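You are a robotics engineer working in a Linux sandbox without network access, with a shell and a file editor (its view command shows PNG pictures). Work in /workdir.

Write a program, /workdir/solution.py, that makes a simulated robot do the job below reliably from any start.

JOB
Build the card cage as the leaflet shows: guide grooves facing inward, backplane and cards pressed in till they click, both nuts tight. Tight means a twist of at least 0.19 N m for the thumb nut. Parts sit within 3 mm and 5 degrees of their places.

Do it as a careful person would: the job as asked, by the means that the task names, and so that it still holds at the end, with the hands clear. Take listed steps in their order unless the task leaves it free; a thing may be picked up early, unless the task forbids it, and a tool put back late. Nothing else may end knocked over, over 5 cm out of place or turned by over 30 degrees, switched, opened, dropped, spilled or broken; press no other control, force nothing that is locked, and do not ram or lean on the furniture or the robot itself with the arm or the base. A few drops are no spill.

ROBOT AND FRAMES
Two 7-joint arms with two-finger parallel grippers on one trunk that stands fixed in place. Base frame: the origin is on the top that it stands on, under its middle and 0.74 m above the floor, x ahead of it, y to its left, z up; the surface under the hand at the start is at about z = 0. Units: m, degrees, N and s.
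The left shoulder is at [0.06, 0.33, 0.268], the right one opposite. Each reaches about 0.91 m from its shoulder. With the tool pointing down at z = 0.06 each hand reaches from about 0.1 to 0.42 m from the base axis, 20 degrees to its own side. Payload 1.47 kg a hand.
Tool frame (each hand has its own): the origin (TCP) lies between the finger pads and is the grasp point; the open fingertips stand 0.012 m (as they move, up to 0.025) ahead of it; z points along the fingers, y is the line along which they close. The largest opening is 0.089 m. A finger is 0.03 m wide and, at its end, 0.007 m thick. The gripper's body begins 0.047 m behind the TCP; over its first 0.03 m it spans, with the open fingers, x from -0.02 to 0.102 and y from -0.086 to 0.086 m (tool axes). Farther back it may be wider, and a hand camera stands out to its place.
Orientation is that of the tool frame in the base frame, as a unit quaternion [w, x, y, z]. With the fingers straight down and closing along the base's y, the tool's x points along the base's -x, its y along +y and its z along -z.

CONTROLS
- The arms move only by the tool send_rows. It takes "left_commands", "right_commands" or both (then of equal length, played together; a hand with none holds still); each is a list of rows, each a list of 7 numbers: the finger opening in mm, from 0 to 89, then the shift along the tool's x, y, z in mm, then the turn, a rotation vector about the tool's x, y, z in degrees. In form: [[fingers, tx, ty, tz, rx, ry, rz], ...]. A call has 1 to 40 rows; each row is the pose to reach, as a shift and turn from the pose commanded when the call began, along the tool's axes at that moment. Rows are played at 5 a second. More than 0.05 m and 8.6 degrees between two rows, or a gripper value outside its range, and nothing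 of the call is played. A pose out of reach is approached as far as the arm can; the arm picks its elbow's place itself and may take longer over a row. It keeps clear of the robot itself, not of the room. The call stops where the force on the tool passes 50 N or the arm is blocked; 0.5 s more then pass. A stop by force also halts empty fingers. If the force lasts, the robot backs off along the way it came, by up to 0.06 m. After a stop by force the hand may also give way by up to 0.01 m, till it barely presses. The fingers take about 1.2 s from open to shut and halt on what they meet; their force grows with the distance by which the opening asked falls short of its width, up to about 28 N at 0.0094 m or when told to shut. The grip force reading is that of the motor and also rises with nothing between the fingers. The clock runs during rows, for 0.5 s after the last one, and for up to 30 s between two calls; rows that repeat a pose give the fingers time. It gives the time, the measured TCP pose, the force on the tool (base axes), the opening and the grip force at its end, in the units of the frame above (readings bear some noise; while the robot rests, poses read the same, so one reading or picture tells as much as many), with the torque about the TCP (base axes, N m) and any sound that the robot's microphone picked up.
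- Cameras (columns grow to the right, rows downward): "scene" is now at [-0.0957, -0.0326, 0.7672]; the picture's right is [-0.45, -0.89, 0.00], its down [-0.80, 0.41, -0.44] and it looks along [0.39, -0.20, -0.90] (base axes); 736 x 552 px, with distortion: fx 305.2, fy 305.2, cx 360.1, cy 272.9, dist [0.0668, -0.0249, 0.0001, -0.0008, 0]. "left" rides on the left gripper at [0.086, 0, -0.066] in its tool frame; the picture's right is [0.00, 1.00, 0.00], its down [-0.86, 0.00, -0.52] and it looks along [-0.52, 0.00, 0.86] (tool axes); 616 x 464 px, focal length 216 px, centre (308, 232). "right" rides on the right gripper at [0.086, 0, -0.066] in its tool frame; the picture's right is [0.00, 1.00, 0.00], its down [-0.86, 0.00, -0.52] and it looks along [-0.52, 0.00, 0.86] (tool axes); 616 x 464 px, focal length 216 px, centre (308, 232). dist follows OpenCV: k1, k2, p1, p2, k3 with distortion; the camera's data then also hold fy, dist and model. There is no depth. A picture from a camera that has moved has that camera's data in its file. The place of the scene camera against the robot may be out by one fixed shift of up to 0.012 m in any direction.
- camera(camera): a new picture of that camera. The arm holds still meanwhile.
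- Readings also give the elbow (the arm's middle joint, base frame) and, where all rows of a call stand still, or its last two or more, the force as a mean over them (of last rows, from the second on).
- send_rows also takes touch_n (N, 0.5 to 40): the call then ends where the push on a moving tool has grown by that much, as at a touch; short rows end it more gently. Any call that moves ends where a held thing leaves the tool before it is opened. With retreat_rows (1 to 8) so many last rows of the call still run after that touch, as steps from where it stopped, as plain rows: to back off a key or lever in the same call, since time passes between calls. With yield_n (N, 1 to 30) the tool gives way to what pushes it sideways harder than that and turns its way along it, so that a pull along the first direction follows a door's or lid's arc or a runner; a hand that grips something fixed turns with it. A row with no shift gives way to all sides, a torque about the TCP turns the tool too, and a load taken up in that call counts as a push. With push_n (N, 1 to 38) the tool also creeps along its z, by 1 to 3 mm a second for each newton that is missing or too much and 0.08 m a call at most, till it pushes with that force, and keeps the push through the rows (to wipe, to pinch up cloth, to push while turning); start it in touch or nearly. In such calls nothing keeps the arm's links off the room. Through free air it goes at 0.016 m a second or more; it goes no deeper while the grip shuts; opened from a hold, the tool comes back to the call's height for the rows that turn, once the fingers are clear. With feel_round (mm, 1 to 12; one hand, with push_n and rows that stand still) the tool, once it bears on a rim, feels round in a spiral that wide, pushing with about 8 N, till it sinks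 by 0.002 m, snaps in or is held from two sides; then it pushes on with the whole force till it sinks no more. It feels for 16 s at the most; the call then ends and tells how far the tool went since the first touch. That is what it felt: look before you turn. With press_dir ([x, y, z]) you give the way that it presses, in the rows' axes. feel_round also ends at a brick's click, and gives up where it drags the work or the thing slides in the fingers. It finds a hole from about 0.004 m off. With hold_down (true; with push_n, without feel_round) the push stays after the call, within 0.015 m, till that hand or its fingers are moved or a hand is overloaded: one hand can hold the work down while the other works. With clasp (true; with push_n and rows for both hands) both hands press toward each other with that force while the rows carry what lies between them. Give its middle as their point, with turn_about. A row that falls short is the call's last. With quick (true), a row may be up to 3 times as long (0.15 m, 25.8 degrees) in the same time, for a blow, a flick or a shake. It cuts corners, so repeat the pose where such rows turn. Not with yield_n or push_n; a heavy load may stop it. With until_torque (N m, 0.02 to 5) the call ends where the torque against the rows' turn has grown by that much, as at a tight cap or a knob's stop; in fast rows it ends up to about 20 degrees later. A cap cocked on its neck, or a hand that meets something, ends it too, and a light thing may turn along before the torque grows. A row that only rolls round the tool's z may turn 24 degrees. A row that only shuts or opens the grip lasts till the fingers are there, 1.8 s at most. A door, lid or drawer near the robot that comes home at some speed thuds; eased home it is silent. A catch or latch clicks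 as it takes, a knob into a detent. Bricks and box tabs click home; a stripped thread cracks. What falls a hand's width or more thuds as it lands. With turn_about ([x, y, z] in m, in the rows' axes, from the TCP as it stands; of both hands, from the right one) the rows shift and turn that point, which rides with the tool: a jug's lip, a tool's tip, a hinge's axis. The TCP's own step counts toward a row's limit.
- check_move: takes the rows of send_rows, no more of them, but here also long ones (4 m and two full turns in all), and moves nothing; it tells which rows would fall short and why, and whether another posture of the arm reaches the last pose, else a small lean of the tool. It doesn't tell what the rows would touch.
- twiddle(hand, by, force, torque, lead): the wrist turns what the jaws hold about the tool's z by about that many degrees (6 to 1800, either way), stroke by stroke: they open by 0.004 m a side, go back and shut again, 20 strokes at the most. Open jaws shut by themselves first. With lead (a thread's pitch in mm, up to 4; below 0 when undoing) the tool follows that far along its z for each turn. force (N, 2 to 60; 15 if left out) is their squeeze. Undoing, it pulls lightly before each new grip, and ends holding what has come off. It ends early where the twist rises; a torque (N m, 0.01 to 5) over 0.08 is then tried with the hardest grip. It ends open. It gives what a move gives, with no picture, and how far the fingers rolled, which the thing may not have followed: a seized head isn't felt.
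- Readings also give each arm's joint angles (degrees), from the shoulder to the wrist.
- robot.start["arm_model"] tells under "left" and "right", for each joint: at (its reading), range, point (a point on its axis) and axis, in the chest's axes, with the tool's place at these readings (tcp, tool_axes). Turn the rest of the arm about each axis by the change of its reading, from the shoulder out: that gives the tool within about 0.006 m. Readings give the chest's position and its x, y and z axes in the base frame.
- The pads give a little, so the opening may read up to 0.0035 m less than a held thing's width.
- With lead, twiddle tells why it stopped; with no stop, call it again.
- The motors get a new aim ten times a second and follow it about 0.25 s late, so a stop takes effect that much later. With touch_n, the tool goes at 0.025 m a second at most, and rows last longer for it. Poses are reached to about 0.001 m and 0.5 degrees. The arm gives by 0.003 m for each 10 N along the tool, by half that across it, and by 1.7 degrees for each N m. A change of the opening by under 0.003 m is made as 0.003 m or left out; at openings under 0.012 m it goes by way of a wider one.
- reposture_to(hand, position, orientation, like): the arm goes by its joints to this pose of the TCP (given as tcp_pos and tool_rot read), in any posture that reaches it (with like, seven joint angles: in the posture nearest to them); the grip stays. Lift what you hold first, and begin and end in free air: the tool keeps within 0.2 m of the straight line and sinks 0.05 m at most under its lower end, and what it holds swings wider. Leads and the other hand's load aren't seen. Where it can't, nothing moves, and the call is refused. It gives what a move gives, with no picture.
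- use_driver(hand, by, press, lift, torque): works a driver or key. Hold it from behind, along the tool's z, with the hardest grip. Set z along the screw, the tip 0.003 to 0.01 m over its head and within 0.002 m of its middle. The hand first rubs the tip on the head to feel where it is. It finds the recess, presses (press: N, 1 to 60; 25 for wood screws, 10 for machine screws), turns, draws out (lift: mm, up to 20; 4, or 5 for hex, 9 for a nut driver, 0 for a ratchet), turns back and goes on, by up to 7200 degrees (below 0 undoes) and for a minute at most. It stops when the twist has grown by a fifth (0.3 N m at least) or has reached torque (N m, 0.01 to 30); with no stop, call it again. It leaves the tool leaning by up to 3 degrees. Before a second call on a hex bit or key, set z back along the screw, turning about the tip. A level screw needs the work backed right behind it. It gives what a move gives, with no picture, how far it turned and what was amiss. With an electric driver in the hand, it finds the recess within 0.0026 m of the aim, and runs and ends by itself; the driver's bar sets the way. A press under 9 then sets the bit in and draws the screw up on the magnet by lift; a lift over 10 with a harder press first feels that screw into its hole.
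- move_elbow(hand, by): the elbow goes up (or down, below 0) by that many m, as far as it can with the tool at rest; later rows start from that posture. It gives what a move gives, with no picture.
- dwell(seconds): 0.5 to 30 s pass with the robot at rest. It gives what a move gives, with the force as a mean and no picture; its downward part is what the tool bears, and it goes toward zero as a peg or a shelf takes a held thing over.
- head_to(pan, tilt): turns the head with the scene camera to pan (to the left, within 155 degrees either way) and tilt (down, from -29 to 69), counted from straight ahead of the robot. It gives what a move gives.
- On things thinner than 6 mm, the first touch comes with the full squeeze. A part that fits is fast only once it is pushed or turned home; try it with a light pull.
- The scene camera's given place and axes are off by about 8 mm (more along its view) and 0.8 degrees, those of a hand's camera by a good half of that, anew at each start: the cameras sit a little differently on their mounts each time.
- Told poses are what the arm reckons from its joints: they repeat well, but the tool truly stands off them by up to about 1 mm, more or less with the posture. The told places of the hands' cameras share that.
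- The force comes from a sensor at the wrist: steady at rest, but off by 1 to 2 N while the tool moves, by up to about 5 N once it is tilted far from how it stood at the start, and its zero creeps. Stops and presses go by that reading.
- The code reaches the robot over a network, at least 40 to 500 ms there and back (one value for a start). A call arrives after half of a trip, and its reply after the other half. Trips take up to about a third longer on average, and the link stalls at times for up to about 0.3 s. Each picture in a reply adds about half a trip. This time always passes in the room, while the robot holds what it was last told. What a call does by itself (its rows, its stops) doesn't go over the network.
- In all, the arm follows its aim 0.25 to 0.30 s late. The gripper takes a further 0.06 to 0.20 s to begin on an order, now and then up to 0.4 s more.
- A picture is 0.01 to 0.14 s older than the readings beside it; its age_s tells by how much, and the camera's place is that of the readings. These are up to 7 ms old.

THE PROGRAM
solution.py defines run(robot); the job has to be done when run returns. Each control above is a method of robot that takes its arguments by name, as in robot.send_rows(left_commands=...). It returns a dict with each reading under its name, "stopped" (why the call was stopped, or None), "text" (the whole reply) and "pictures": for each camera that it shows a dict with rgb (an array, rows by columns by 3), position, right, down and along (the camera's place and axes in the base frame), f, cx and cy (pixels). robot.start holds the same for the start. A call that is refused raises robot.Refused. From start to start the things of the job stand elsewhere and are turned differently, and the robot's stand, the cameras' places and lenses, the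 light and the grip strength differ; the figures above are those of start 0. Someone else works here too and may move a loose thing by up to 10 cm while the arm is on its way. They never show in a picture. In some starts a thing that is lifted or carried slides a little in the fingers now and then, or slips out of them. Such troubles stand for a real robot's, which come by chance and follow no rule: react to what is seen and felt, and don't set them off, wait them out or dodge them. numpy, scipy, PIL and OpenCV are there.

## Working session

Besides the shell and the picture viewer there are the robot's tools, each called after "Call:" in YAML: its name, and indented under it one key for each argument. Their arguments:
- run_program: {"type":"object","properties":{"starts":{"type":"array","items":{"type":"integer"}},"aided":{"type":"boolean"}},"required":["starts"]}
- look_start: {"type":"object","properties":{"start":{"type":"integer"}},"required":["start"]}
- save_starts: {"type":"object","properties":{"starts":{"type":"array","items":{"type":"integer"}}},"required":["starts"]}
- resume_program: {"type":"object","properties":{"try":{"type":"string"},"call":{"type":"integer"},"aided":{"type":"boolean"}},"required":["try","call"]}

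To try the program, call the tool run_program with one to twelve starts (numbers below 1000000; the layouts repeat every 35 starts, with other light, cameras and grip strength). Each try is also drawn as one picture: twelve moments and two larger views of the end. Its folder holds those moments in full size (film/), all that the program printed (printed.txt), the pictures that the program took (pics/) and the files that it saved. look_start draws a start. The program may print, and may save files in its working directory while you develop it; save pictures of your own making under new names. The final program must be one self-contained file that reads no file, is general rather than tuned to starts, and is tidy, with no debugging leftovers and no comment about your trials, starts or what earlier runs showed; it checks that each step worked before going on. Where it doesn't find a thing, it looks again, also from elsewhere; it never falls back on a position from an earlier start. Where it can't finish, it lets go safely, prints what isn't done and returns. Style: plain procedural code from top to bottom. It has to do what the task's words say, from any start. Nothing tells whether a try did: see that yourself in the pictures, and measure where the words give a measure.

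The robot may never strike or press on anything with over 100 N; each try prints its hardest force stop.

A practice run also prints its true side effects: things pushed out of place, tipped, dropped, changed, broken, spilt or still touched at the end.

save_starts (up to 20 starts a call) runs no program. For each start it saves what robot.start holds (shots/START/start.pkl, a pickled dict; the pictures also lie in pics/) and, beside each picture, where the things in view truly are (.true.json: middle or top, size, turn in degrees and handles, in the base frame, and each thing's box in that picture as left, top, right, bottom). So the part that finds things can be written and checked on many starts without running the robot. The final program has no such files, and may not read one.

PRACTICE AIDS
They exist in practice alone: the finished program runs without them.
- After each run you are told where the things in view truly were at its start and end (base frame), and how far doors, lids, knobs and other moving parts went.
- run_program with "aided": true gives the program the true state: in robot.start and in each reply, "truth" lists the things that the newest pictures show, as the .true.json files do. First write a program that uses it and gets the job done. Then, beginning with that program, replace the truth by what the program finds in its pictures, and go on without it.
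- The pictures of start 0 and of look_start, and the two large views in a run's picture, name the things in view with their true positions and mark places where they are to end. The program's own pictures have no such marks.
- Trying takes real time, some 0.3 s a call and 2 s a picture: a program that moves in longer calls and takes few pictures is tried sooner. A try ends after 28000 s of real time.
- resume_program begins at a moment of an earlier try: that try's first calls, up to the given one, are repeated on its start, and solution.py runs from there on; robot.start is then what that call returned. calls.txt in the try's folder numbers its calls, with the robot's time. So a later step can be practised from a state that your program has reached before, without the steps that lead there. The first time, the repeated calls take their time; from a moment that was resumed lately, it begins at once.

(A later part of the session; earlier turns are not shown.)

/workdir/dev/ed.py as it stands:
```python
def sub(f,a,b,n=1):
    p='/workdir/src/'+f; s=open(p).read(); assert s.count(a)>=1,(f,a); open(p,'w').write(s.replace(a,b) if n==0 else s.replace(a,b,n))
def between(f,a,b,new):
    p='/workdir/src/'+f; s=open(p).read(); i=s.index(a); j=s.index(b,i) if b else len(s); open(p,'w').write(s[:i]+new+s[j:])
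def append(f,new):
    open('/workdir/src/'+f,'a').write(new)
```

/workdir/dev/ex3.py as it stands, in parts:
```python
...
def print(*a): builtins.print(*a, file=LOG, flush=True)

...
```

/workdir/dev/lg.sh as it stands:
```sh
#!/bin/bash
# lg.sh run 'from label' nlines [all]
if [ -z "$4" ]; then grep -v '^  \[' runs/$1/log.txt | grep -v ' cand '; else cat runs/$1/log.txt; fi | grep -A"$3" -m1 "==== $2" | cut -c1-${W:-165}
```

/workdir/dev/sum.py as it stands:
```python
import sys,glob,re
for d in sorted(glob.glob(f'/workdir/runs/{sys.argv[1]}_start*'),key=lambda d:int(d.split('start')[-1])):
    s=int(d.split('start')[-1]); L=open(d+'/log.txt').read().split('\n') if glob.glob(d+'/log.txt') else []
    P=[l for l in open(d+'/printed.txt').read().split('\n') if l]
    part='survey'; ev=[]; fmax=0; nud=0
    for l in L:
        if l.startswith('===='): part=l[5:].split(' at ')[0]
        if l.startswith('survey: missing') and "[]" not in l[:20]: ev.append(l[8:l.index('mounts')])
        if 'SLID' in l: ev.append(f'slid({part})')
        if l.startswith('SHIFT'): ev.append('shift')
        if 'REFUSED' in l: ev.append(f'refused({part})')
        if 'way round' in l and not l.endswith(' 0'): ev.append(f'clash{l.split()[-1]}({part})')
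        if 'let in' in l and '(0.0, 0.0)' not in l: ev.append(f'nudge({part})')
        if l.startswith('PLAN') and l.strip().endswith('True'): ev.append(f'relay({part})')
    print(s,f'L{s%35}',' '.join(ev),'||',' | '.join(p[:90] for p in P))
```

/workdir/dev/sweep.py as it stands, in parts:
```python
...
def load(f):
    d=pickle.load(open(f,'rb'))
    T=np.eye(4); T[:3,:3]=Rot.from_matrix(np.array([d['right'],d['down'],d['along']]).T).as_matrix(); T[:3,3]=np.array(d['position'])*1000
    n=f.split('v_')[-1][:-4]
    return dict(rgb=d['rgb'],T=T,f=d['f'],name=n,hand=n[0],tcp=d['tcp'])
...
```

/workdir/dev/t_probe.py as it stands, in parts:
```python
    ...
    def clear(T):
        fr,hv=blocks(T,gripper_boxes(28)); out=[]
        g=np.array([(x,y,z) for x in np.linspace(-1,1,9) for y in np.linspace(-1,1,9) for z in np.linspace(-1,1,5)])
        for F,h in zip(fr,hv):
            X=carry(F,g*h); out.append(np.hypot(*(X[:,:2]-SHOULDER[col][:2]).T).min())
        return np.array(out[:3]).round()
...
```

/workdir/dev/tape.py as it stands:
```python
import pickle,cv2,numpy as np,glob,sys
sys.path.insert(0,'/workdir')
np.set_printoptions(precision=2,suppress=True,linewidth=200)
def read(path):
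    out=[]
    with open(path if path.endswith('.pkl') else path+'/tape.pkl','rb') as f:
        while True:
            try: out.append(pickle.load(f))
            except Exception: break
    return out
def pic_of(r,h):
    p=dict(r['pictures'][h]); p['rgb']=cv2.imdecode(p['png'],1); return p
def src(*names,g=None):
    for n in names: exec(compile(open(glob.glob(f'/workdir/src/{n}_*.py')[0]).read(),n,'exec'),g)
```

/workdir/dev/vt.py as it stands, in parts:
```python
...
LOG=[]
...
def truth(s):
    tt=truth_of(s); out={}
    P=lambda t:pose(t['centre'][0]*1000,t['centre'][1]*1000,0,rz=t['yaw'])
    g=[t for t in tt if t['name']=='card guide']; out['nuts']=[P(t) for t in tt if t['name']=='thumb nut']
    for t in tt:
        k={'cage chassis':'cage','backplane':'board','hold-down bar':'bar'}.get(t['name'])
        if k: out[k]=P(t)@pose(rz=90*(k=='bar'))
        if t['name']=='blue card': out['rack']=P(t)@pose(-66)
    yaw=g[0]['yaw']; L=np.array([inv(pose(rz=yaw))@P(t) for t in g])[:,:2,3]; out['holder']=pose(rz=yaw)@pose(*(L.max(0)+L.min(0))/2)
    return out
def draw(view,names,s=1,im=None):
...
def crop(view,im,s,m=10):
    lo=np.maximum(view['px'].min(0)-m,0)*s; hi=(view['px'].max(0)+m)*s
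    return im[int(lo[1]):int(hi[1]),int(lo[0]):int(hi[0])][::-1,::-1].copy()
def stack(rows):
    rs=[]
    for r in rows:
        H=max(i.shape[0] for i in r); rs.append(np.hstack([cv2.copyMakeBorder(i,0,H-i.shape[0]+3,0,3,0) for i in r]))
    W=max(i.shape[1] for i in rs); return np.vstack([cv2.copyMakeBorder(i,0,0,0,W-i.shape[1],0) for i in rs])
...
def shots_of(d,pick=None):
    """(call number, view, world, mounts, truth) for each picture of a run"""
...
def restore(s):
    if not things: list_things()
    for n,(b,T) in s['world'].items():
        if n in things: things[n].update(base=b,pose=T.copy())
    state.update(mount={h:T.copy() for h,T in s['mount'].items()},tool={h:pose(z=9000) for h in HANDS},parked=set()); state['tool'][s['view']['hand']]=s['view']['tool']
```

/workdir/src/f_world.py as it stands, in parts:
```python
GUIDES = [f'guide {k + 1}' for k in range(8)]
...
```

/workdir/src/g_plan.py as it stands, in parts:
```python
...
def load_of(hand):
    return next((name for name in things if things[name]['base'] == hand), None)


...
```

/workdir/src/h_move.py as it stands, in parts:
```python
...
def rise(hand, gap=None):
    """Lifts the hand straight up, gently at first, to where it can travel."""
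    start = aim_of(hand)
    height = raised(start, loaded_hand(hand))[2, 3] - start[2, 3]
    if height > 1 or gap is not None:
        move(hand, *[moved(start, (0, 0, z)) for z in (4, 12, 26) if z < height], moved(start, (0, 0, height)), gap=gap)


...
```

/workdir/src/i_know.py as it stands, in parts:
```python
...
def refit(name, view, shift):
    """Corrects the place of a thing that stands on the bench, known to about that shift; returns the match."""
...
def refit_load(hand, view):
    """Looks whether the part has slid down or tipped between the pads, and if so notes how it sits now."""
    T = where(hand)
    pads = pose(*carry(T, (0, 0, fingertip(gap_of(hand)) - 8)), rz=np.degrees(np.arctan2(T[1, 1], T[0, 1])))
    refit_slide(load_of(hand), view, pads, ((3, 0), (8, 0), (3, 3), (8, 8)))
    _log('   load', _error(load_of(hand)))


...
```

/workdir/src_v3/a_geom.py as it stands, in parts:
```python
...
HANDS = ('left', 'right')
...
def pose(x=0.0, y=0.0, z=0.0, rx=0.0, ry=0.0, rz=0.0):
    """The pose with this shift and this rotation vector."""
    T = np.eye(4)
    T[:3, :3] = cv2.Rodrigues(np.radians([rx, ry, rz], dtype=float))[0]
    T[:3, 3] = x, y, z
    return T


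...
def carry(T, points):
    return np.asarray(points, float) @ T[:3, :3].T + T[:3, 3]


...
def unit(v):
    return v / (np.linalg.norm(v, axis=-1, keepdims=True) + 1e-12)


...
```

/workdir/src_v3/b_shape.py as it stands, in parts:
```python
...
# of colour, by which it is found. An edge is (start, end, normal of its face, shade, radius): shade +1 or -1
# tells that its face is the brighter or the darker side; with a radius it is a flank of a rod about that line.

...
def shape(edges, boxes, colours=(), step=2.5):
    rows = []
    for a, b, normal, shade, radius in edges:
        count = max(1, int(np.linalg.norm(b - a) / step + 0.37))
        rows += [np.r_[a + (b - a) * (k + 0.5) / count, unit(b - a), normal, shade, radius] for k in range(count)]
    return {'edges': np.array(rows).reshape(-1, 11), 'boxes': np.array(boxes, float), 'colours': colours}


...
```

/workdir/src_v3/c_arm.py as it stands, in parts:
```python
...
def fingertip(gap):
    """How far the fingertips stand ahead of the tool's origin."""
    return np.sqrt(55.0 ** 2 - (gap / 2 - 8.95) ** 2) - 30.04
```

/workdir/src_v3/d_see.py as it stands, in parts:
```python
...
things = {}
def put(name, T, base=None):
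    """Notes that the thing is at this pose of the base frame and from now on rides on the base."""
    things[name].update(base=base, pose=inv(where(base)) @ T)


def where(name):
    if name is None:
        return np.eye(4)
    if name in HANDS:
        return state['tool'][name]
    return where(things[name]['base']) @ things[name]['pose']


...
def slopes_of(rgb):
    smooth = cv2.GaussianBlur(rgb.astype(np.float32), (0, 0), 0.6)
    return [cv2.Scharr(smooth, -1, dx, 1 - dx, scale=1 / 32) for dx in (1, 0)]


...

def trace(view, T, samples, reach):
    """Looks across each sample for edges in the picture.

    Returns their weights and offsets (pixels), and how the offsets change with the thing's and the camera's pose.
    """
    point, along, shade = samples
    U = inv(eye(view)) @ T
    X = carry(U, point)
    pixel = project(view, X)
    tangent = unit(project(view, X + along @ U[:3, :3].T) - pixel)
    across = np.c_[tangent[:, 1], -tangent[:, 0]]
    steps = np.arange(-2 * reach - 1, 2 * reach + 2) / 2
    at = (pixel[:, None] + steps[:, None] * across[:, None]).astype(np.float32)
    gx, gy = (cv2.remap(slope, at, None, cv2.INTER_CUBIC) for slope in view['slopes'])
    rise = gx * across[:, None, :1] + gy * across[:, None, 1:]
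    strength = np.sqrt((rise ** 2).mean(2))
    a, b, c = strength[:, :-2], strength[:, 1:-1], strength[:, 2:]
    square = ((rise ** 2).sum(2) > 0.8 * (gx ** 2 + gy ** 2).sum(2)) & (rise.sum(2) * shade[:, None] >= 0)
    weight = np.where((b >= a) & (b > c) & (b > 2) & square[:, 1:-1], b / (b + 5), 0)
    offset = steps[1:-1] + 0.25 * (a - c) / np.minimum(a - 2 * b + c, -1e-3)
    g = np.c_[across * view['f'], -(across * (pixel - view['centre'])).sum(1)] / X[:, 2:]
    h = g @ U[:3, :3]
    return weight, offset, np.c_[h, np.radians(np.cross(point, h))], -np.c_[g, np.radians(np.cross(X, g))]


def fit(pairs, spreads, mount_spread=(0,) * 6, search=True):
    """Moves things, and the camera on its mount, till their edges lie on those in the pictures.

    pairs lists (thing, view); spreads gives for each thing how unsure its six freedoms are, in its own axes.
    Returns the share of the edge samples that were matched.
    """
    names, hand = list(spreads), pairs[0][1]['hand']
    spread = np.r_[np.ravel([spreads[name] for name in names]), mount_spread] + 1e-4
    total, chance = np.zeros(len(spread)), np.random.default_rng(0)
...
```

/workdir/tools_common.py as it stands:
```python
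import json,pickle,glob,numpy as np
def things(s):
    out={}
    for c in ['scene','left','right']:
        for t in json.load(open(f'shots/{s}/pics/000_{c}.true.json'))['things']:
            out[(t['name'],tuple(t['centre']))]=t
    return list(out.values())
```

```bash
cd /workdir && python3 dev/sum.py 022 | cut -c1-420; W=200 dev/lg.sh 022_start48 'guide 1' 42 all | grep -v camera
```

```text
39 L4 clash1(backplane) || the cage is built
40 L5 missing ['cage']  slid(guide 5) slid(guide 8) || backplane: stopped in row 6 (left hand): the held thing left the tool; the commanded pose  | first nut: the first nut is not where it was | the cage is built
42 L7  || the cage is built
44 L9 slid(guide 1) slid(guide 5) slid(yellow card) nudge(yellow card) slid(bar) || the cage is built
45 L10 slid(guide 5) slid(guide 7) || the cage is built
46 L11  || backplane: the backplane is not where it was | the cage is built
47 L12 slid(guide 8) || backplane: stopped in row 6 (left hand): the held thing left the tool; the commanded pose  | guide 5: the guide 5 is not seen in its seat | guide 6: the guide 6 is not seen in its seat | the cage is built
48 L13 slid(guide 1) slid(guide 1) nudge(guide 1) nudge(guide 1) nudge(guide 1) nudge(guide 1) nudge(guide 1) nudge(guide 1) nudge(guide 1) nudge(guide 1) slid(guide 1) nudge(guide 1) nudge(guide 1) slid(guide 1) nudge(guide 1) slid(guide 1) nudge(guide 1) nudge(guide 1) nudge(guide 1) nudge(guide 1) nudge(guide 1) slid(guide 1) slid(bar) || guide 1: the guide 1 does not go in | guide 1: the guide 1 does not go in | 
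49 L14 shift shift || the cage is built
51 L16 shift slid(guide 1) || the cage is built
52 L17 shift slid(guide 3) slid(guide 5) clash10(bar) clash4(second nut) clash4(second nut) || guide 3: stopped in row 6 (left hand): the held thing left the tool; the commanded pose is | the cage is built
53 L18  || the cage is built
==== guide 1 at call 56
PLAN guide 1 left 3 [  -0.     -0.     91.93 -127.28  127.28    0.  ] (307.6, 19.9) (288.6, -31.6) 
  [57] 135s repo l  p=[349.4 435.  174.5] F=[0.5, -0.4, -0.1] M=[0.06, 0.07, 0.01] g=25.6  
  [58] 137s send l  p=[349.1 435.6 175. ] F=[0.4, 0.0, 0.1] M=[0.01, 0.05, 0.01] g=28.8  
  [59] 139s send l  p=[348.9 435.2 128.9] F=[0.7, -0.1, 0.1] M=[0.03, 0.1, 0.02] g=28.8  
   refit holder 0.9 [ 0.16  0.   -0.3   0.13 -0.1  -0.12] 
   rider guide 1 0.9 [ 0.01 -0.17  0.02  0.04 -0.03  0.02] TRUE-EST [0.1 0.4 0.6] yaw -0.0 tilt 0
  [61] 142s send l {'touch_n': 5} p=[348.5 434.8  95.4] F=[0.0, -0.4, 0.5] M=[0.07, 0.0, 0.01] g=28.8  
  [62] 144s send l  p=[349.5 435.4  95.6] F=[-0.2, -0.5, 0.2] M=[0.07, -0.03, 0.02] g=14.0  
  [63] 146s send l  p=[349.  434.3 242.3] F=[0.3, -0.2, -0.1] M=[0.03, 0.04, 0.01] g=14.0  
  [64] 149s repo l  p=[305.1 178.1 242.4] F=[-0.1, -0.2, -0.7] M=[0.05, -0.02, 0.01] g=14.0  
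   refit cage 0.86 [ 0.03 -0.49  0.39  0.   -0.    0.03] TRUE-EST [ 0.1 -0.4 -0.5] yaw 0.2 tilt 0
   load TRUE-EST [0.  1.3 0.7] yaw -0.0 tilt 1
  [66] 151s send l  p=[305.2 178.3 242.3] F=[0.2, 0.0, -0.6] M=[0.01, 0.02, 0.0] g=14.0  
  [67] 153s send l  p=[305.1 178.8 131.6] F=[0.3, 0.2, -0.2] M=[-0.02, 0.03, 0.01] g=14.0  
   refit cage 0.83 [ 0.31  0.22 -0.4   0.    0.    0.01] TRUE-EST [-0.2 -0.7 -0.1] yaw 0.1 tilt 0
   SLID guide 1 0.25 20 [0.07 0.26 6.6 ] TRUE-EST [-0.9  4.6  0.3] yaw 0.0 tilt 1
   load TRUE-EST [-0.9  4.6  0.3] yaw 0.0 tilt 1
  [69] 156s send l {'touch_n': 3.5} p=[307.1 180.  119.9] F=[0.6, -0.1, 0.7] M=[-0.01, -0.01, 0.02] g=14.0 STOP stopped in row 2 (left hand): the force on the tool changed by as much as was asked; the
   push on guide 1 [-0.51 -0.49 19.19 -0.05  0.16  0.06]
  [70] 158s send l {'touch_n': 6} p=[307.  180.1 119.9] F=[0.2, -0.1, 0.9] M=[0.04, 0.03, 0.0] g=14.0 STOP stopped in row 1 (left hand): the force on the tool changed by as much as was asked; the c 
   push on guide 1 [-0.44 -0.65 19.19 -0.15  0.2   0.06]
  [71] 159s send l {'touch_n': 9} p=[307.2 180.1 120. ] F=[-0.1, 0.0, 0.6] M=[0.03, 0.0, 0.02] g=14.0 STOP stopped in row 1 (left hand): the force on the tool changed by as much as was asked; the c 
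   let in guide 1 (0.0, 0.0) [-0.21 -0.34 19.29  0.13 -0.02 -0.06]
  [72] 160s send l  p=[306.9 180.3 124.3] F=[0.3, -0.2, 0.2] M=[0.05, 0.03, 0.0] g=14.0  
  [73] 162s send l  p=[306.3 179.6 131.1] F=[0.1, -0.1, -0.2] M=[0.02, 0.01, 0.0] g=14.0  
   refit cage 0.8 [-0.24 -0.05 -0.15 -0.    0.    0.01] TRUE-EST [ 0.1 -0.6  0. ] yaw 0.1 tilt 0
   SLID guide 1 0.4 7 [-0.02  0.59 -3.84] TRUE-EST [ 0.2  2.7 -0.1] yaw 0.1 tilt 7
   load TRUE-EST [ 0.2  2.7 -0.1] yaw 0.1 tilt 7
  [75] 165s send l {'touch_n': 3.5} p=[305.7 179.1 120. ] F=[0.4, 0.0, 0.2] M=[0.03, 0.08, 0.0] g=14.0 STOP stopped in row 2 (left hand): the force on the tool changed by as much as was asked; the c 
   push on guide 1 [-0.1   0.27 19.94  0.02  0.19 -0.1 ]
  [76] 166s send l {'touch_n': 6} p=[305.7 178.8 120. ] F=[-0.2, -0.1, 0.7] M=[0.06, -0.01, 0.0] g=14.0 STOP stopped in row 1 (left hand): the force on the tool changed by as much as was asked; the c 
   push on guide 1 [-0.33  0.46 19.94  0.02  0.19 -0.1 ]
  [77] 168s send l {'touch_n': 9} p=[305.8 178.6 119.9] F=[0.3, -0.6, 0.8] M=[0.06, -0.01, 0.01] g=14.0 STOP stopped in row 1 (left hand): the force on the tool changed by as much as was asked; the c 
   let in guide 1 (0.0, 0.0) [-0.72  0.58 19.84  0.06  0.3  -0.2 ]
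  [78] 169s send l  p=[305.7 178.7 123.9] F=[0.1, 0.0, -0.1] M=[0.01, 0.0, 0.02] g=14.0  
  [79] 171s send l  p=[306.  179.8 130.9] F=[0.0, -0.1, -0.2] M=[0.01, 0.0, 0.01] g=14.0  
   refit cage 0.82 [ 0.19 -0.04  0.15  0.    0.    0.01] TRUE-EST [-0.1 -0.6 -0.1] yaw 0.1 tilt 0
```

```bash
cd /workdir && grep -H 'SLID' runs/017*/log.txt runs/022*/log.txt | sed 's#runs/##; s#/log.txt:   SLID##; s/TRUE-EST/E/' | cut -c1-120; W=200 dev/lg.sh 022_start48 'guide 1' 400 | grep -E 'load|let in|PLAN' | sed -n '1,48p' | cut -c1-90 | paste - - | cut -c1-190
```

```text
017_start0 second nut 0.48 45 [ 0.01 -2.59  0.  ] E [103.1 180.1 -31.8] yaw 34.8 tilt 0
017_start1 backplane 0.2 342 [-0.44 -4.04  0.01] E [ 0.1 -1.  -1. ] yaw -0.5 tilt 4
017_start1 backplane 0.65 95 [-0.29 -4.47  3.87] E [ 0.1 -0.6 -0.2] yaw -0.5 tilt 4
017_start1 guide 3 0.23 13 [-0.04 -1.41 -0.  ] E [-0.5 -0.6 -0.6] yaw -0.4 tilt 0
017_start26 guide 7 0.18 13 [0.07 1.55 0.  ] E [-0.5  0.5  0.2] yaw 0.5 tilt 0
017_start6 guide 4 0.33 13 [ 0.15 -1.96  0.01] E [-0.2 -0.2  0.1] yaw 0.4 tilt 1
017_start6 guide 8 0.36 13 [ 0.05 -2.16  0.  ] E [-0.2  0.5  1.2] yaw 0.6 tilt 0
022_start40 guide 5 0.24 13 [ 0.07 -1.66  0.  ] E [-0.2  0.1  0.1] yaw 0.0 tilt 0
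022_start40 guide 8 0.28 13 [ 0.01 -1.48 -0.  ] E [0.2 0.6 1.4] yaw 0.0 tilt 0
022_start44 guide 1 0.4 13 [ 0.06 -2.15 -0.  ] E [-0.2  0.4  0.7] yaw -0.3 tilt 0
022_start44 guide 5 0.19 13 [ 0.06 -1.37 -0.  ] E [0.3 0.5 0.7] yaw -0.5 tilt 0
022_start44 yellow card 0.26 22 [-0.12  2.31  1.37] E [-0.1 -1.2 -0.7] yaw -0.2 tilt 1
022_start44 bar 0.31 44 [-0.23 -2.62  4.83] E [-0.1  0.3  2.8] yaw 179.7 tilt 5
022_start45 guide 5 0.19 13 [ 0.07 -1.53  0.  ] E [-0.1  1.   0.5] yaw -0.3 tilt 0
022_start45 guide 7 0.22 13 [ 0.14 -2.86  0.  ] E [-0.3  0.8 -0.1] yaw -0.4 tilt 0
022_start47 guide 8 0.29 13 [ 0.01 -1.4   0.  ] E [ 0.  -0.2  0.7] yaw -0.1 tilt 0
022_start48 guide 1 0.25 20 [0.07 0.26 6.6 ] E [-0.9  4.6  0.3] yaw 0.0 tilt 1
022_start48 guide 1 0.4 7 [-0.02  0.59 -3.84] E [ 0.2  2.7 -0.1] yaw 0.1 tilt 7
022_start48 guide 1 0.39 7 [-0.03  0.88 -4.05] E [ 0.5  1.7 -0.4] yaw -0.8 tilt 5
022_start48 guide 1 0.26 13 [ 0.08 -0.82  6.84] E [0.3 5.2 1.1] yaw 0.1 tilt 1
022_start48 guide 1 0.32 7 [-0.02  0.54 -3.89] E [0.1 2.6 0.5] yaw 0.2 tilt 7
022_start48 guide 1 0.29 7 [-0.04  0.72 -5.75] E [-0.   0.7  0.5] yaw -0.0 tilt 5
022_start48 bar 0.28 6 [ 0.4  -1.71  0.  ] E [0.1 0.2 1.1] yaw -180.0 tilt 0
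022_start51 guide 1 0.35 7 [-0.01  0.14 -1.37] E [-0.2  0.   0.1] yaw -0.2 tilt 1
022_start52 guide 3 0.24 13 [ 0.01 -1.69 -0.  ] E [-0.1  0.4  0.8] yaw 0.1 tilt 0
022_start52 guide 5 0.28 13 [ 0.08 -1.58  0.  ] E [-0.1  0.2  1.1] yaw 0.1 tilt 0
PLAN guide 1 left 3 [  -0.     -0.     91.93 -127.28  127.28    0.  ] (307.6, 19.9) (288.6	   load TRUE-EST [0.  1.3 0.7] yaw -0.0 tilt 1
   load TRUE-EST [-0.9  4.6  0.3] yaw 0.0 tilt 1	   let in guide 1 (0.0, 0.0) [-0.21 -0.34 19.29  0.13 -0.02 -0.06]
   load TRUE-EST [ 0.2  2.7 -0.1] yaw 0.1 tilt 7	   let in guide 1 (0.0, 0.0) [-0.72  0.58 19.84  0.06  0.3  -0.2 ]
   load TRUE-EST [-0.2  2.9  0.3] yaw -0.3 tilt 3	   let in guide 1 (0.0, 1.0) [ 0.35 -0.18 19.7  -0.24 -0.21  0.35]
   load TRUE-EST [ 0.   3.  -0.2] yaw 0.2 tilt 3	   let in guide 1 (0.0, -1.0) [-0.37 -0.55 19.75 -0.02  0.08 -0.11]
   load TRUE-EST [0.2 2.6 0.4] yaw 0.2 tilt 3	   let in guide 1 (1.0, 0.0) [ 0.26  0.29 19.51 -0.02  0.09 -0.21]
   load TRUE-EST [ 0.5  3.  -0.1] yaw -0.3 tilt 4	   let in guide 1 (-1.0, 0.0) [ 0.39  0.1  19.42 -0.07 -0.4   0.35]
   load TRUE-EST [ 0.7  2.9 -0.3] yaw 0.2 tilt 4	   let in guide 1 (1.3, 1.3) [-0.21  0.03 19.39 -0.02  0.08 -0.11]
   load TRUE-EST [0.8 2.9 0.4] yaw 0.2 tilt 4	   let in guide 1 (-1.3, -1.3) [ 0.01 -0.44 19.17 -0.02  0.09 -0.22]
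   load TRUE-EST [0.1 3.7 0.9] yaw -0.3 tilt 4	   let in guide 1 (1.3, -1.3) [-0.16  0.23 18.92 -0.02  0.07  0.34]
   load TRUE-EST [-0.3  3.5  0.9] yaw -0.8 tilt 4	   let in guide 1 (-1.3, 1.3) [-0.23 -0.13 19.03  0.13  0.15 -0.11]
   load TRUE-EST [0.1 3.6 0.6] yaw -0.8 tilt 5	   load TRUE-EST [-0.4  3.5  0.7] yaw 0.2 tilt 5
   let in guide 1 (0.0, 0.0) [ 0.33  0.49 18.91  0.23 -0.25 -0.24]	   load TRUE-EST [-0.   3.9  1.2] yaw -0.3 tilt 4
   let in guide 1 (0.0, 0.0) [ 0.18 -0.16 19.23 -0.24 -0.21  0.24]	   load TRUE-EST [ 0.5  1.7 -0.4] yaw -0.8 tilt 5
   let in guide 1 (0.0, 1.0) [ 0.15  0.1  19.85  0.22 -0.   -0.1 ]	   load TRUE-EST [0.4 1.8 0.3] yaw 0.2 tilt 0
   let in guide 1 (0.0, -1.0) [-0.54 -0.18 17.83 -0.21  0.16 -0.08]	   load TRUE-EST [0.3 5.2 1.1] yaw 0.1 tilt 1
   let in guide 1 (1.0, 0.0) [ 0.17  0.29 18.99 -0.02  0.03  0.3 ]	   load TRUE-EST [0.1 2.6 0.5] yaw 0.2 tilt 7
   let in guide 1 (-1.0, 0.0) [ 0.59  0.38 19.33  0.02 -0.14 -0.26]	   load TRUE-EST [ 0.1  2.7 -0.1] yaw -0.0 tilt 4
   let in guide 1 (1.3, 1.3) [-0.6  -0.43 19.1   0.1   0.08  0.01]	   load TRUE-EST [0.5 2.6 0.2] yaw -0.0 tilt 4
   let in guide 1 (-1.3, -1.3) [ 0.23  0.71 19.24  0.14  0.18 -0.01]	   load TRUE-EST [0.4 3.6 0.3] yaw -0.0 tilt 4
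   let in guide 1 (1.3, -1.3) [ 0.32 -0.03 18.73 -0.13 -0.21  0.13]	   load TRUE-EST [0.3 3.  0. ] yaw -0.0 tilt 5
   let in guide 1 (-1.3, 1.3) [-1.1  -0.53 19.07  0.14  0.18  0.13]	   load TRUE-EST [-0.   0.7  0.5] yaw -0.0 tilt 5
PLAN guide 1 left 9 [  0.     0.    91.93 127.28 127.28  -0.  ] (307.8, 19.9) (288.5, -31.	   load TRUE-EST [-0.2  0.8 -0.4] yaw 0.2 tilt 0
   load TRUE-EST [-0.2  0.2  0.1] yaw 0.2 tilt 0	   let in guide 1 (0.0, 0.0) [ 0.06  0.05  0.31 -0.08 -0.11  0.04]
```

```bash
cd /workdir && cat > /tmp/a5.py <<'E'
import sys; sys.path.insert(0,'/workdir/dev')
from vt import *
S=shots_of('runs/022_start48',lambda k,r:k in(64,67,73))
ims=[]
for s in S:
    restore(s); v=s['view']; n=load_of(v['hand'])
    a=crop(v,cv2.resize(v['rgb'][:,:,::-1],None,fx=5,fy=5,interpolation=cv2.INTER_CUBIC),5,14) if draw(v,[n],5) is not None else 0
    b=crop(v,draw(v,[n],5),5,14); px=v['px']; LOG.clear(); refit_load(v['hand'],v); im=draw(v,[n],5); v['px']=px; c=crop(v,im,5,14); print(s['n'],LOG)
    ims+= [a,b,c]
cv2.imwrite('/tmp/o.png',stack([ims[:6]]))
E
python3 /tmp/a5.py
```

```text
Traceback (most recent call last):
  File "/tmp/a5.py", line 10, in <module>
    cv2.imwrite('/tmp/o.png',stack([ims[:6]]))
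                             ~~~~~^^^^^^^^^^^
  File "/workdir/dev/vt.py", line 46, in stack
    H=max(i.shape[0] for i in r); rs.append(np.hstack([cv2.copyMakeBorder(i,0,H-i.shape[0]+3,0,3,0) for i in r]))
ValueError: max() iterable argument is empty
```

View /tmp/o.png

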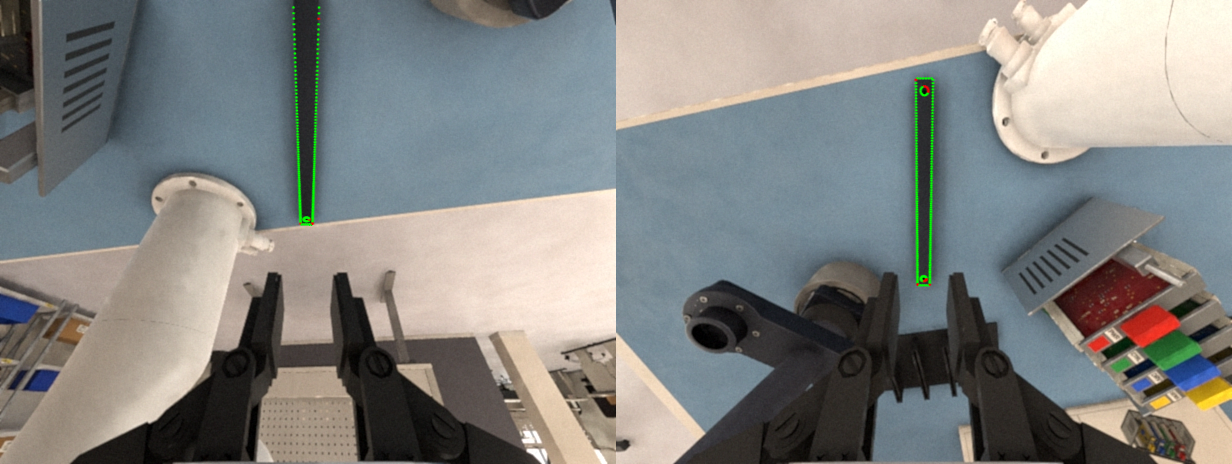

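```bash
cd /workdir && sed -i 's/k in(64,67,73)/k in(65,68,74)/' /tmp/a5.py && python3 /tmp/a5.py
```

```text
Traceback (most recent call last):
  File "/tmp/a5.py", line 8, in <module>
    b=crop(v,draw(v,[n],5),5,14); px=v['px']; LOG.clear(); refit_load(v['hand'],v); im=draw(v,[n],5); v['px']=px; c=crop(v,im,5,14); print(s['n'],LOG)
                                                           ~~~~~~~~~~^^^^^^^^^^^^^
  File "i", line 123, in refit_load
  File "h", line 22, in gap_of
    tt=truth_of(s); out={}
                        ^^
  File "h", line 18, in sensed
    def reset():
    
KeyError: 'reply'
```

View /tmp/o.png

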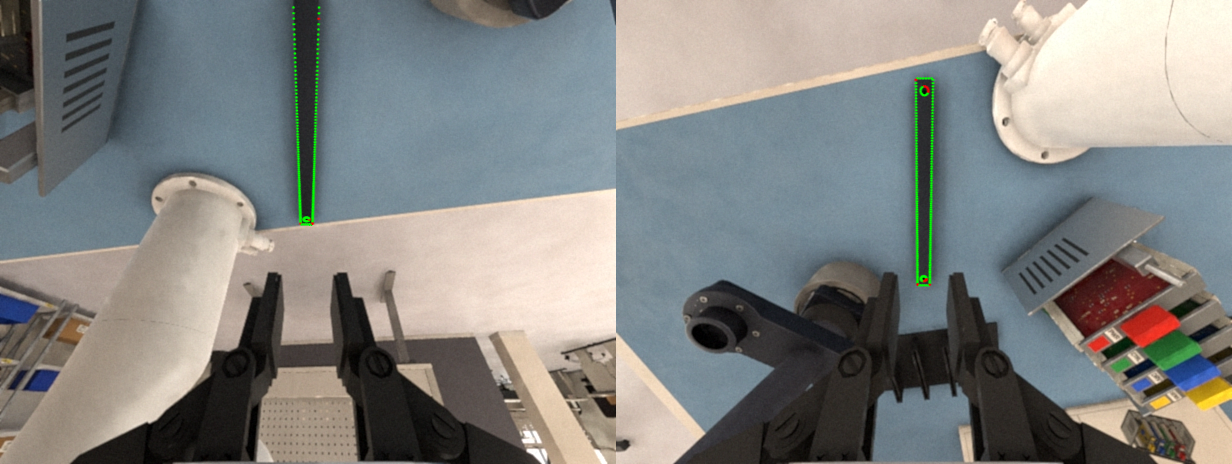

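```bash
cd /workdir && sed -i "s/state\['tool'\]\[s\['view'\]\['hand'\]\]=s\['view'\]\['tool'\]/&; state['reply']={s['view']['hand']+'_finger_gap':s['view']['gap']\/1000}/" dev/vt.py && rm /tmp/o.png; python3 /tmp/a5.py && ls -la /tmp/o.png
```

```text
65 ['   load ']
68 ['   SLID guide 1 0.25 20 [0.07 0.26 6.6 ] ', '   load ']
74 ['   SLID guide 1 0.4 7 [-0.02  0.59 -3.84] ', '   load ']
-rw-r--r-- 1 agent agent 1013136 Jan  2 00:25 /tmp/o.png
```

View /tmp/o.png

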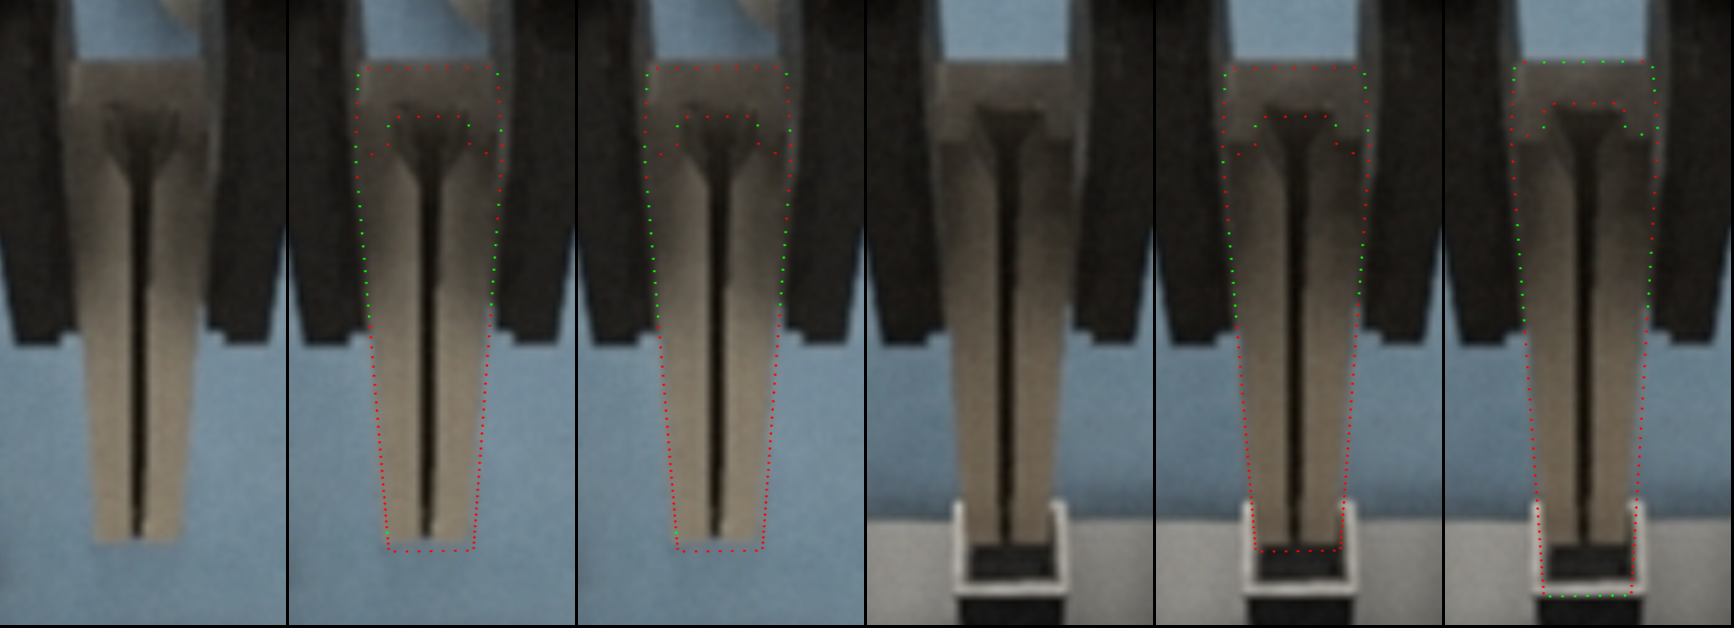

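```bash
cd /workdir && grep -n -B7 'TROUBLE guide' runs/022_start47/log.txt | grep -E 'camera|rider|refit' | cut -c1-150; grep -h -A0 'rider guide' runs/022*/log.txt | awk '{print $4}' | sort -n | awk '{a[NR]=$1} END{for(i=1;i<=14;i++) printf "%s ",a[i]; print "... median",a[int(NR/2)],NR}'
```

```text
297-  [181] camera right 
298-   refit cage 0.69 [-0.16  0.33  0.12  0.    0.   -0.02] TRUE-EST [ 0.9 -0.4  0. ] yaw 0.1 tilt 0
299-   rider guide 5 0.25 [-0.13 -0.28 -0.25  0.2  -0.04 -0.03] TRUE-EST [-0.5  0.5  0.3] yaw 0.1 tilt 0
367-  [223] camera right 
368-   refit cage 0.69 [ 0.03  0.04 -0.13 -0.    0.   -0.01] TRUE-EST [ 0.8 -0.2  0.4] yaw 0.1 tilt 0
369-   rider guide 6 0.28 [-0.05 -0.13 -0.16  0.08 -0.01 -0.03] TRUE-EST [-0.7 -0.2  0.5] yaw 0.1 tilt 0
              ... median  395
```

```bash
cd /workdir && cat > /tmp/a6.py <<'E'
import sys; sys.path.insert(0,'/workdir/dev')
from vt import *
S=shots_of('runs/022_start47',lambda k,r:k in(181,223))
ims=[]
for s,n in zip(S,('guide 5','guide 6')):
    restore(s); v=s['view']; refit('cage',v,1.5)
    a=crop(v,cv2.resize(v['rgb'][:,:,::-1],None,fx=6,fy=6,interpolation=cv2.INTER_CUBIC),6,18) if draw(v,[n],6) is not None else 0
    ims+= [a,crop(v,draw(v,[n],6),6,18)]
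cv2.imwrite('/tmp/o.png',stack([ims]))
E
rm /tmp/o.png; python3 /tmp/a6.py; grep -h 'rider guide' runs/022*/log.txt | awk '{print $4}' | sort -n | head -30 | tr '\n' ' '
```

```text
0.25 0.28 0.33 0.35 0.36 0.37 0.42 0.47 0.55 0.57 0.57 0.58 0.62 0.62 0.63 0.63 0.63 0.68 0.68 0.69 0.69 0.73 0.74 0.74 0.74 0.75 0.75 0.75 0.75 0.76 
```

View /tmp/o.png

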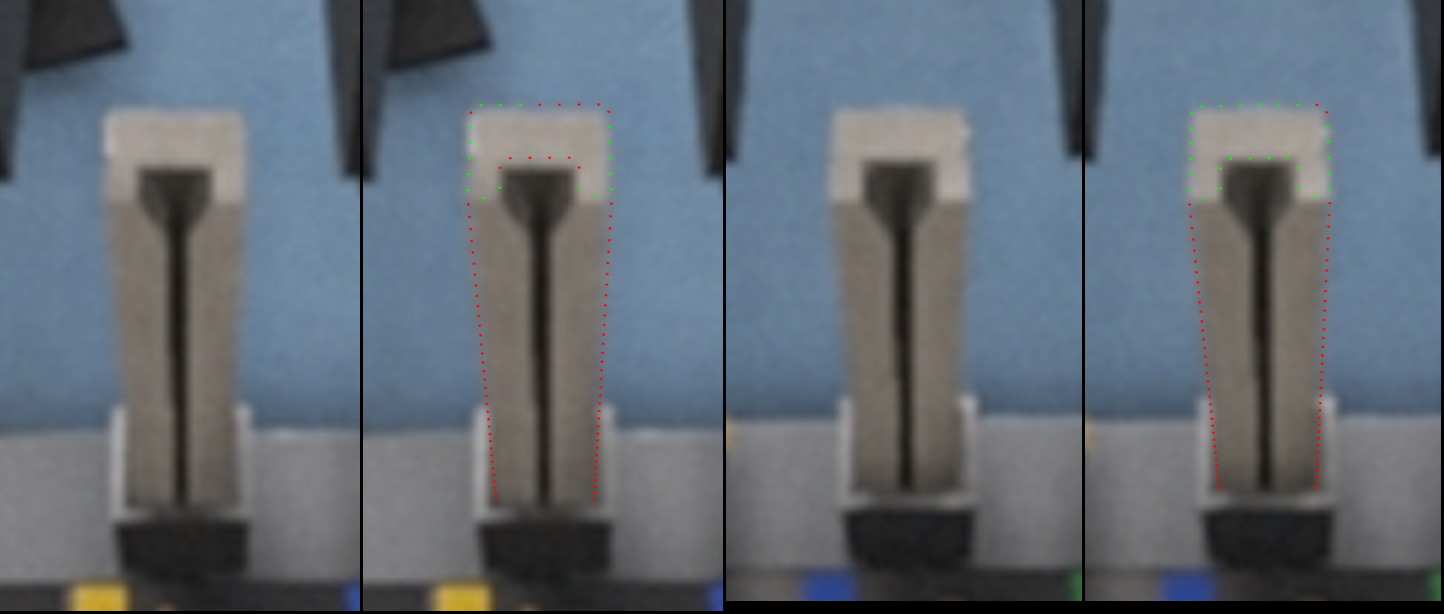

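```bash
cd /workdir && cat > /tmp/a7.py <<'E'
import sys; sys.path.insert(0,'/workdir/dev')
from vt import *
import vt
# shade criterion test
text=open('src/d_see.py').read(); i=text.index('def trace'); j=text.index('def fit(')
def variant(w): exec(text[i:j].replace('rise.sum(2) *',f'(rise @ np.float32({w})) *'),vt.__dict__)
W=[(1,1,1),(1,0,0),(1.3,0,-0.3),(1.6,0,-0.6)]
res={}
for d in sys.argv[1:]:
    S=shots_of('runs/'+d,lambda k,r:k>30 and k%3==0)
    for s in S:
        restore(s); v=s['view']; ld=load_of(v['hand'])
        names=[n for n in ['cage','holder','rack','backplane','bar']+GUIDES if np.linalg.norm(where(n)[:2,3]-v['tool'][:2,3])<(12 if n in GUIDES else 110) and v['tool'][2,3]<190 and not (n=='backplane' and things[n]['base']=='cage')]
        for n in names:
            row=[]
            for w in W:
                variant(w); restore(s); row.append(fit([(n,v)],{n:(1,1,1,.2,.2,.5)},search=False))
            res.setdefault((n.split()[0],'held' if n==ld else things[n]['base']),[]).append(row)
for k,r in res.items(): r=np.array(r); print(k,len(r),'mean',r.mean(0).round(2),'p10',np.percentile(r,10,axis=0).round(2),'min',r.min(0).round(2))
E
(python3 /tmp/a7.py 022_start47 022_start48 022_start39 022_start40 022_start42 022_start44 > /tmp/a.txt & python3 /tmp/a7.py 022_start45 022_start46 022_start49 022_start51 022_start52 022_start53 > /tmp/b.txt; wait); sort /tmp/a.txt /tmp/b.txt
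```

```text
('backplane', 'held') 4 mean [0.74 0.74 0.72 0.72] p10 [0.68 0.68 0.66 0.65] min [0.66 0.66 0.63 0.62]
('backplane', 'held') 4 mean [0.78 0.78 0.78 0.77] p10 [0.72 0.72 0.72 0.71] min [0.7 0.7 0.7 0.7]
('backplane', None) 12 mean [0.88 0.88 0.86 0.85] p10 [0.84 0.83 0.82 0.81] min [0.83 0.82 0.8  0.78]
('backplane', None) 8 mean [0.68 0.68 0.66 0.66] p10 [0.28 0.28 0.28 0.28] min [0.02 0.02 0.02 0.02]
('bar', 'cage') 18 mean [0.59 0.6  0.6  0.61] p10 [0.39 0.45 0.46 0.47] min [0.3  0.3  0.31 0.31]
('bar', 'cage') 22 mean [0.64 0.64 0.65 0.65] p10 [0.45 0.48 0.5  0.52] min [0.34 0.35 0.39 0.38]
('bar', 'held') 2 mean [0.76 0.76 0.76 0.76] p10 [0.74 0.74 0.74 0.74] min [0.74 0.74 0.74 0.74]
('bar', 'held') 6 mean [0.73 0.72 0.72 0.71] p10 [0.61 0.58 0.57 0.56] min [0.6  0.58 0.57 0.56]
('bar', None) 4 mean [0.89 0.85 0.84 0.82] p10 [0.79 0.69 0.64 0.6 ] min [0.76 0.61 0.55 0.48]
('bar', None) 5 mean [0.93 0.93 0.93 0.93] p10 [0.92 0.92 0.92 0.92] min [0.91 0.91 0.91 0.91]
('cage', None) 66 mean [0.73 0.73 0.73 0.74] p10 [0.65 0.66 0.66 0.66] min [0.58 0.59 0.59 0.59]
('cage', None) 80 mean [0.73 0.73 0.73 0.73] p10 [0.63 0.65 0.65 0.65] min [0.56 0.58 0.58 0.58]
('guide', 'cage') 15 mean [0.78 0.8  0.8  0.79] p10 [0.51 0.6  0.6  0.6 ] min [0.33 0.47 0.47 0.47]
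('guide', 'cage') 17 mean [0.83 0.83 0.83 0.83] p10 [0.68 0.7  0.7  0.7 ] min [0.64 0.64 0.65 0.65]
('guide', 'held') 17 mean [0.8 0.8 0.8 0.8] p10 [0.7 0.7 0.7 0.7] min [0.66 0.66 0.66 0.66]
('guide', 'held') 19 mean [0.69 0.72 0.72 0.72] p10 [0.43 0.63 0.63 0.63] min [0.33 0.33 0.33 0.32]
('guide', 'holder') 16 mean [0.9  0.91 0.91 0.91] p10 [0.82 0.87 0.87 0.87] min [0.78 0.83 0.83 0.83]
('guide', 'holder') 18 mean [0.9  0.9  0.91 0.91] p10 [0.85 0.85 0.86 0.86] min [0.79 0.84 0.84 0.84]
('holder', None) 16 mean [0.84 0.87 0.88 0.87] p10 [0.71 0.8  0.81 0.81] min [0.65 0.75 0.8  0.8 ]
('holder', None) 18 mean [0.89 0.9  0.91 0.91] p10 [0.82 0.84 0.85 0.85] min [0.76 0.82 0.82 0.82]
('rack', None) 6 mean [0.76 0.76 0.76 0.76] p10 [0.72 0.72 0.72 0.72] min [0.7 0.7 0.7 0.7]
('rack', None) 7 mean [0.8 0.8 0.8 0.8] p10 [0.76 0.76 0.76 0.76] min [0.74 0.74 0.74 0.74]
```

```bash
cd /workdir && python3 - <<'E'
import sys; sys.path.insert(0,'/workdir/dev')
from ed import *
sub('d_see.py','''    square = ((rise ** 2).sum(2) > 0.8 * (gx ** 2 + gy ** 2).sum(2)) & (rise.sum(2) * shade[:, None] >= 0)
''','''    lighter = np.where(shade[:, None] > 0, rise[..., 0], rise.sum(2))
    square = ((rise ** 2).sum(2) > 0.8 * (gx ** 2 + gy ** 2).sum(2)) & (lighter * shade[:, None] >= 0)
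''')
sub('b_shape.py',"tells that its face is the brighter or the darker side;","tells that its face is the brighter (in red) or the darker side;")
E
cat > /tmp/a8.py <<'E'
import sys; sys.path.insert(0,'/workdir/dev')
from vt import *
H=[]
for d in sorted(glob.glob('runs/022_start*')+glob.glob('runs/017_start*')):
    S=shots_of(d,lambda k,r:any(b in HANDS and n in GUIDES for n,(b,_) in r['world'][0].items()))
    seen={}
    for s in S:
        n=[n for n in GUIDES if s['world'][n][0] in HANDS][0]
        seen.setdefault(n,[]).append(s)
    for n,ss in seen.items():
        if len(ss)>=2:
            for s in ss[:2]: s['view']={k:v for k,v in s['view'].items() if k!='slopes'}; s['view']['rgb']=cv2.imencode('.png',s['view']['rgb'])[1]
            H.append((d[5:],n,ss[:2]))
pickle.dump(H,open('/tmp/heldg.pkl','wb')); print(len(H))
E
python3 /tmp/a8.py
cat > /tmp/a9.py <<'E'
import sys; sys.path.insert(0,'/workdir/dev')
from vt import *
H=pickle.load(open('/tmp/heldg.pkl','rb'))
def err(s,label,T,z):
    tr=s['truth']; tr=tr['things'] if isinstance(tr,dict) else tr; c=carry(T,(0,0,z)); ts=[t for t in tr if t['name']==label]
    if not ts: return np.full(3,np.nan),0
    t=min(ts,key=lambda t:np.linalg.norm(np.array(t['centre'])*1000-c)); return np.array(t['centre'])*1000-c,t.get('tilt') or 0
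R=[]
for d,n,ss in H:
    row=[]
    for s in ss: v=s['view']; v['rgb']=cv2.imdecode(v['rgb'],1); v['slopes']=slopes_of(v['rgb'])
    restore(ss[0]); prior=things[n]['pose'].copy()
    s=ss[1]; v=s['view']; restore(s); refit('cage',v,1.5); ec=err(s,'cage chassis',where('cage'),64)[0]; ax=unit(v['tool'][:3,0]*(1,1,0))
    for sp in (None,(0.1,0.7,0.3),(0.1,0.7,0.7),(0.1,0.7,2),(0.1,1.0,0.5)):
        things[n]['pose']=prior.copy(); m=0
        if sp:
            T=where(v['hand']); P=pose(*carry(T,(0,0,fingertip(14)-8)),rz=np.degrees(np.arctan2(T[1,1],T[0,1])))
            things['pivot']={'shape':shape([],np.zeros((0,2,3))),'pose':P,'base':None}; put(n,where(n),'pivot')
            m=fit([('pivot',v)],{'pivot':(*sp,.05,.05,.05)}); put(n,where(n),v['hand']); del things['pivot']
        e,tilt=err(s,'card guide',where(n),44); row+=[e@ax,(e-ec)@ax,e[2]]
    R.append(row+[tilt])
    if abs(row[0])>1.2 or abs(row[2])>1.8 or tilt>1: print(d,n,np.round(row,1),tilt)
    for s in ss: s['view']=None
R=np.array(R); R=R[np.isfinite(R).all(1)&(abs(R[:,0])<5)]
print(len(R)); print('mean',R[:,:-1].mean(0).round(2).reshape(-1,3)); print('sd',R[:,:-1].std(0).round(2).reshape(-1,3)); print(np.bincount(R[:,-1].astype(int)))
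E
python3 /tmp/a9.py
```

```text
192
017_start1 guide 6 [1.2 0.4 0.5 1.5 0.7 0.4 1.4 0.6 0.3 1.3 0.5 0.1 1.5 0.7 0.4] 1
017_start17 guide 7 [1.4 0.9 1.1 1.3 0.8 1.1 1.2 0.8 1.  1.2 0.7 0.9 1.2 0.8 1. ] 0
017_start26 guide 8 [1.3 1.7 0.1 0.5 0.9 0.1 0.6 0.9 0.3 0.8 1.2 0.8 0.4 0.8 0.1] 0
017_start3 guide 8 [1.5 0.9 1.7 1.5 0.9 1.7 1.4 0.8 1.4 1.1 0.6 1.1 1.4 0.9 1.5] 0
022_start40 guide 7 [1.2 0.9 1.4 1.3 0.9 1.4 1.2 0.8 1.3 1.1 0.7 1.1 1.3 0.9 1.3] 0
022_start45 guide 7 [ 0.8  0.9 -2.5 -0.6 -0.4 -2.5 -0.5 -0.3 -2.2  0.2  0.4  0.3 -0.8 -0.6 -2.4] 0
022_start45 guide 8 [1.2 1.2 1.7 1.4 1.3 1.5 1.2 1.1 1.3 1.  0.9 1.  1.2 1.2 1.4] 0
022_start52 guide 8 [ 1.2  0.2  1.1  1.2  0.2  1.   1.1  0.   0.7  0.9 -0.2  0.3  1.2  0.1  0.9] 0
192
mean [[ 0.33  0.04  0.51]
 [ 0.33  0.04  0.49]
 [ 0.31  0.02  0.46]
 [ 0.28 -0.01  0.4 ]
 [ 0.3   0.01  0.48]]
sd [[0.53 0.51 0.67]
 [0.54 0.52 0.64]
 [0.51 0.49 0.54]
 [0.49 0.47 0.5 ]
 [0.57 0.56 0.59]]
[174  18]
```

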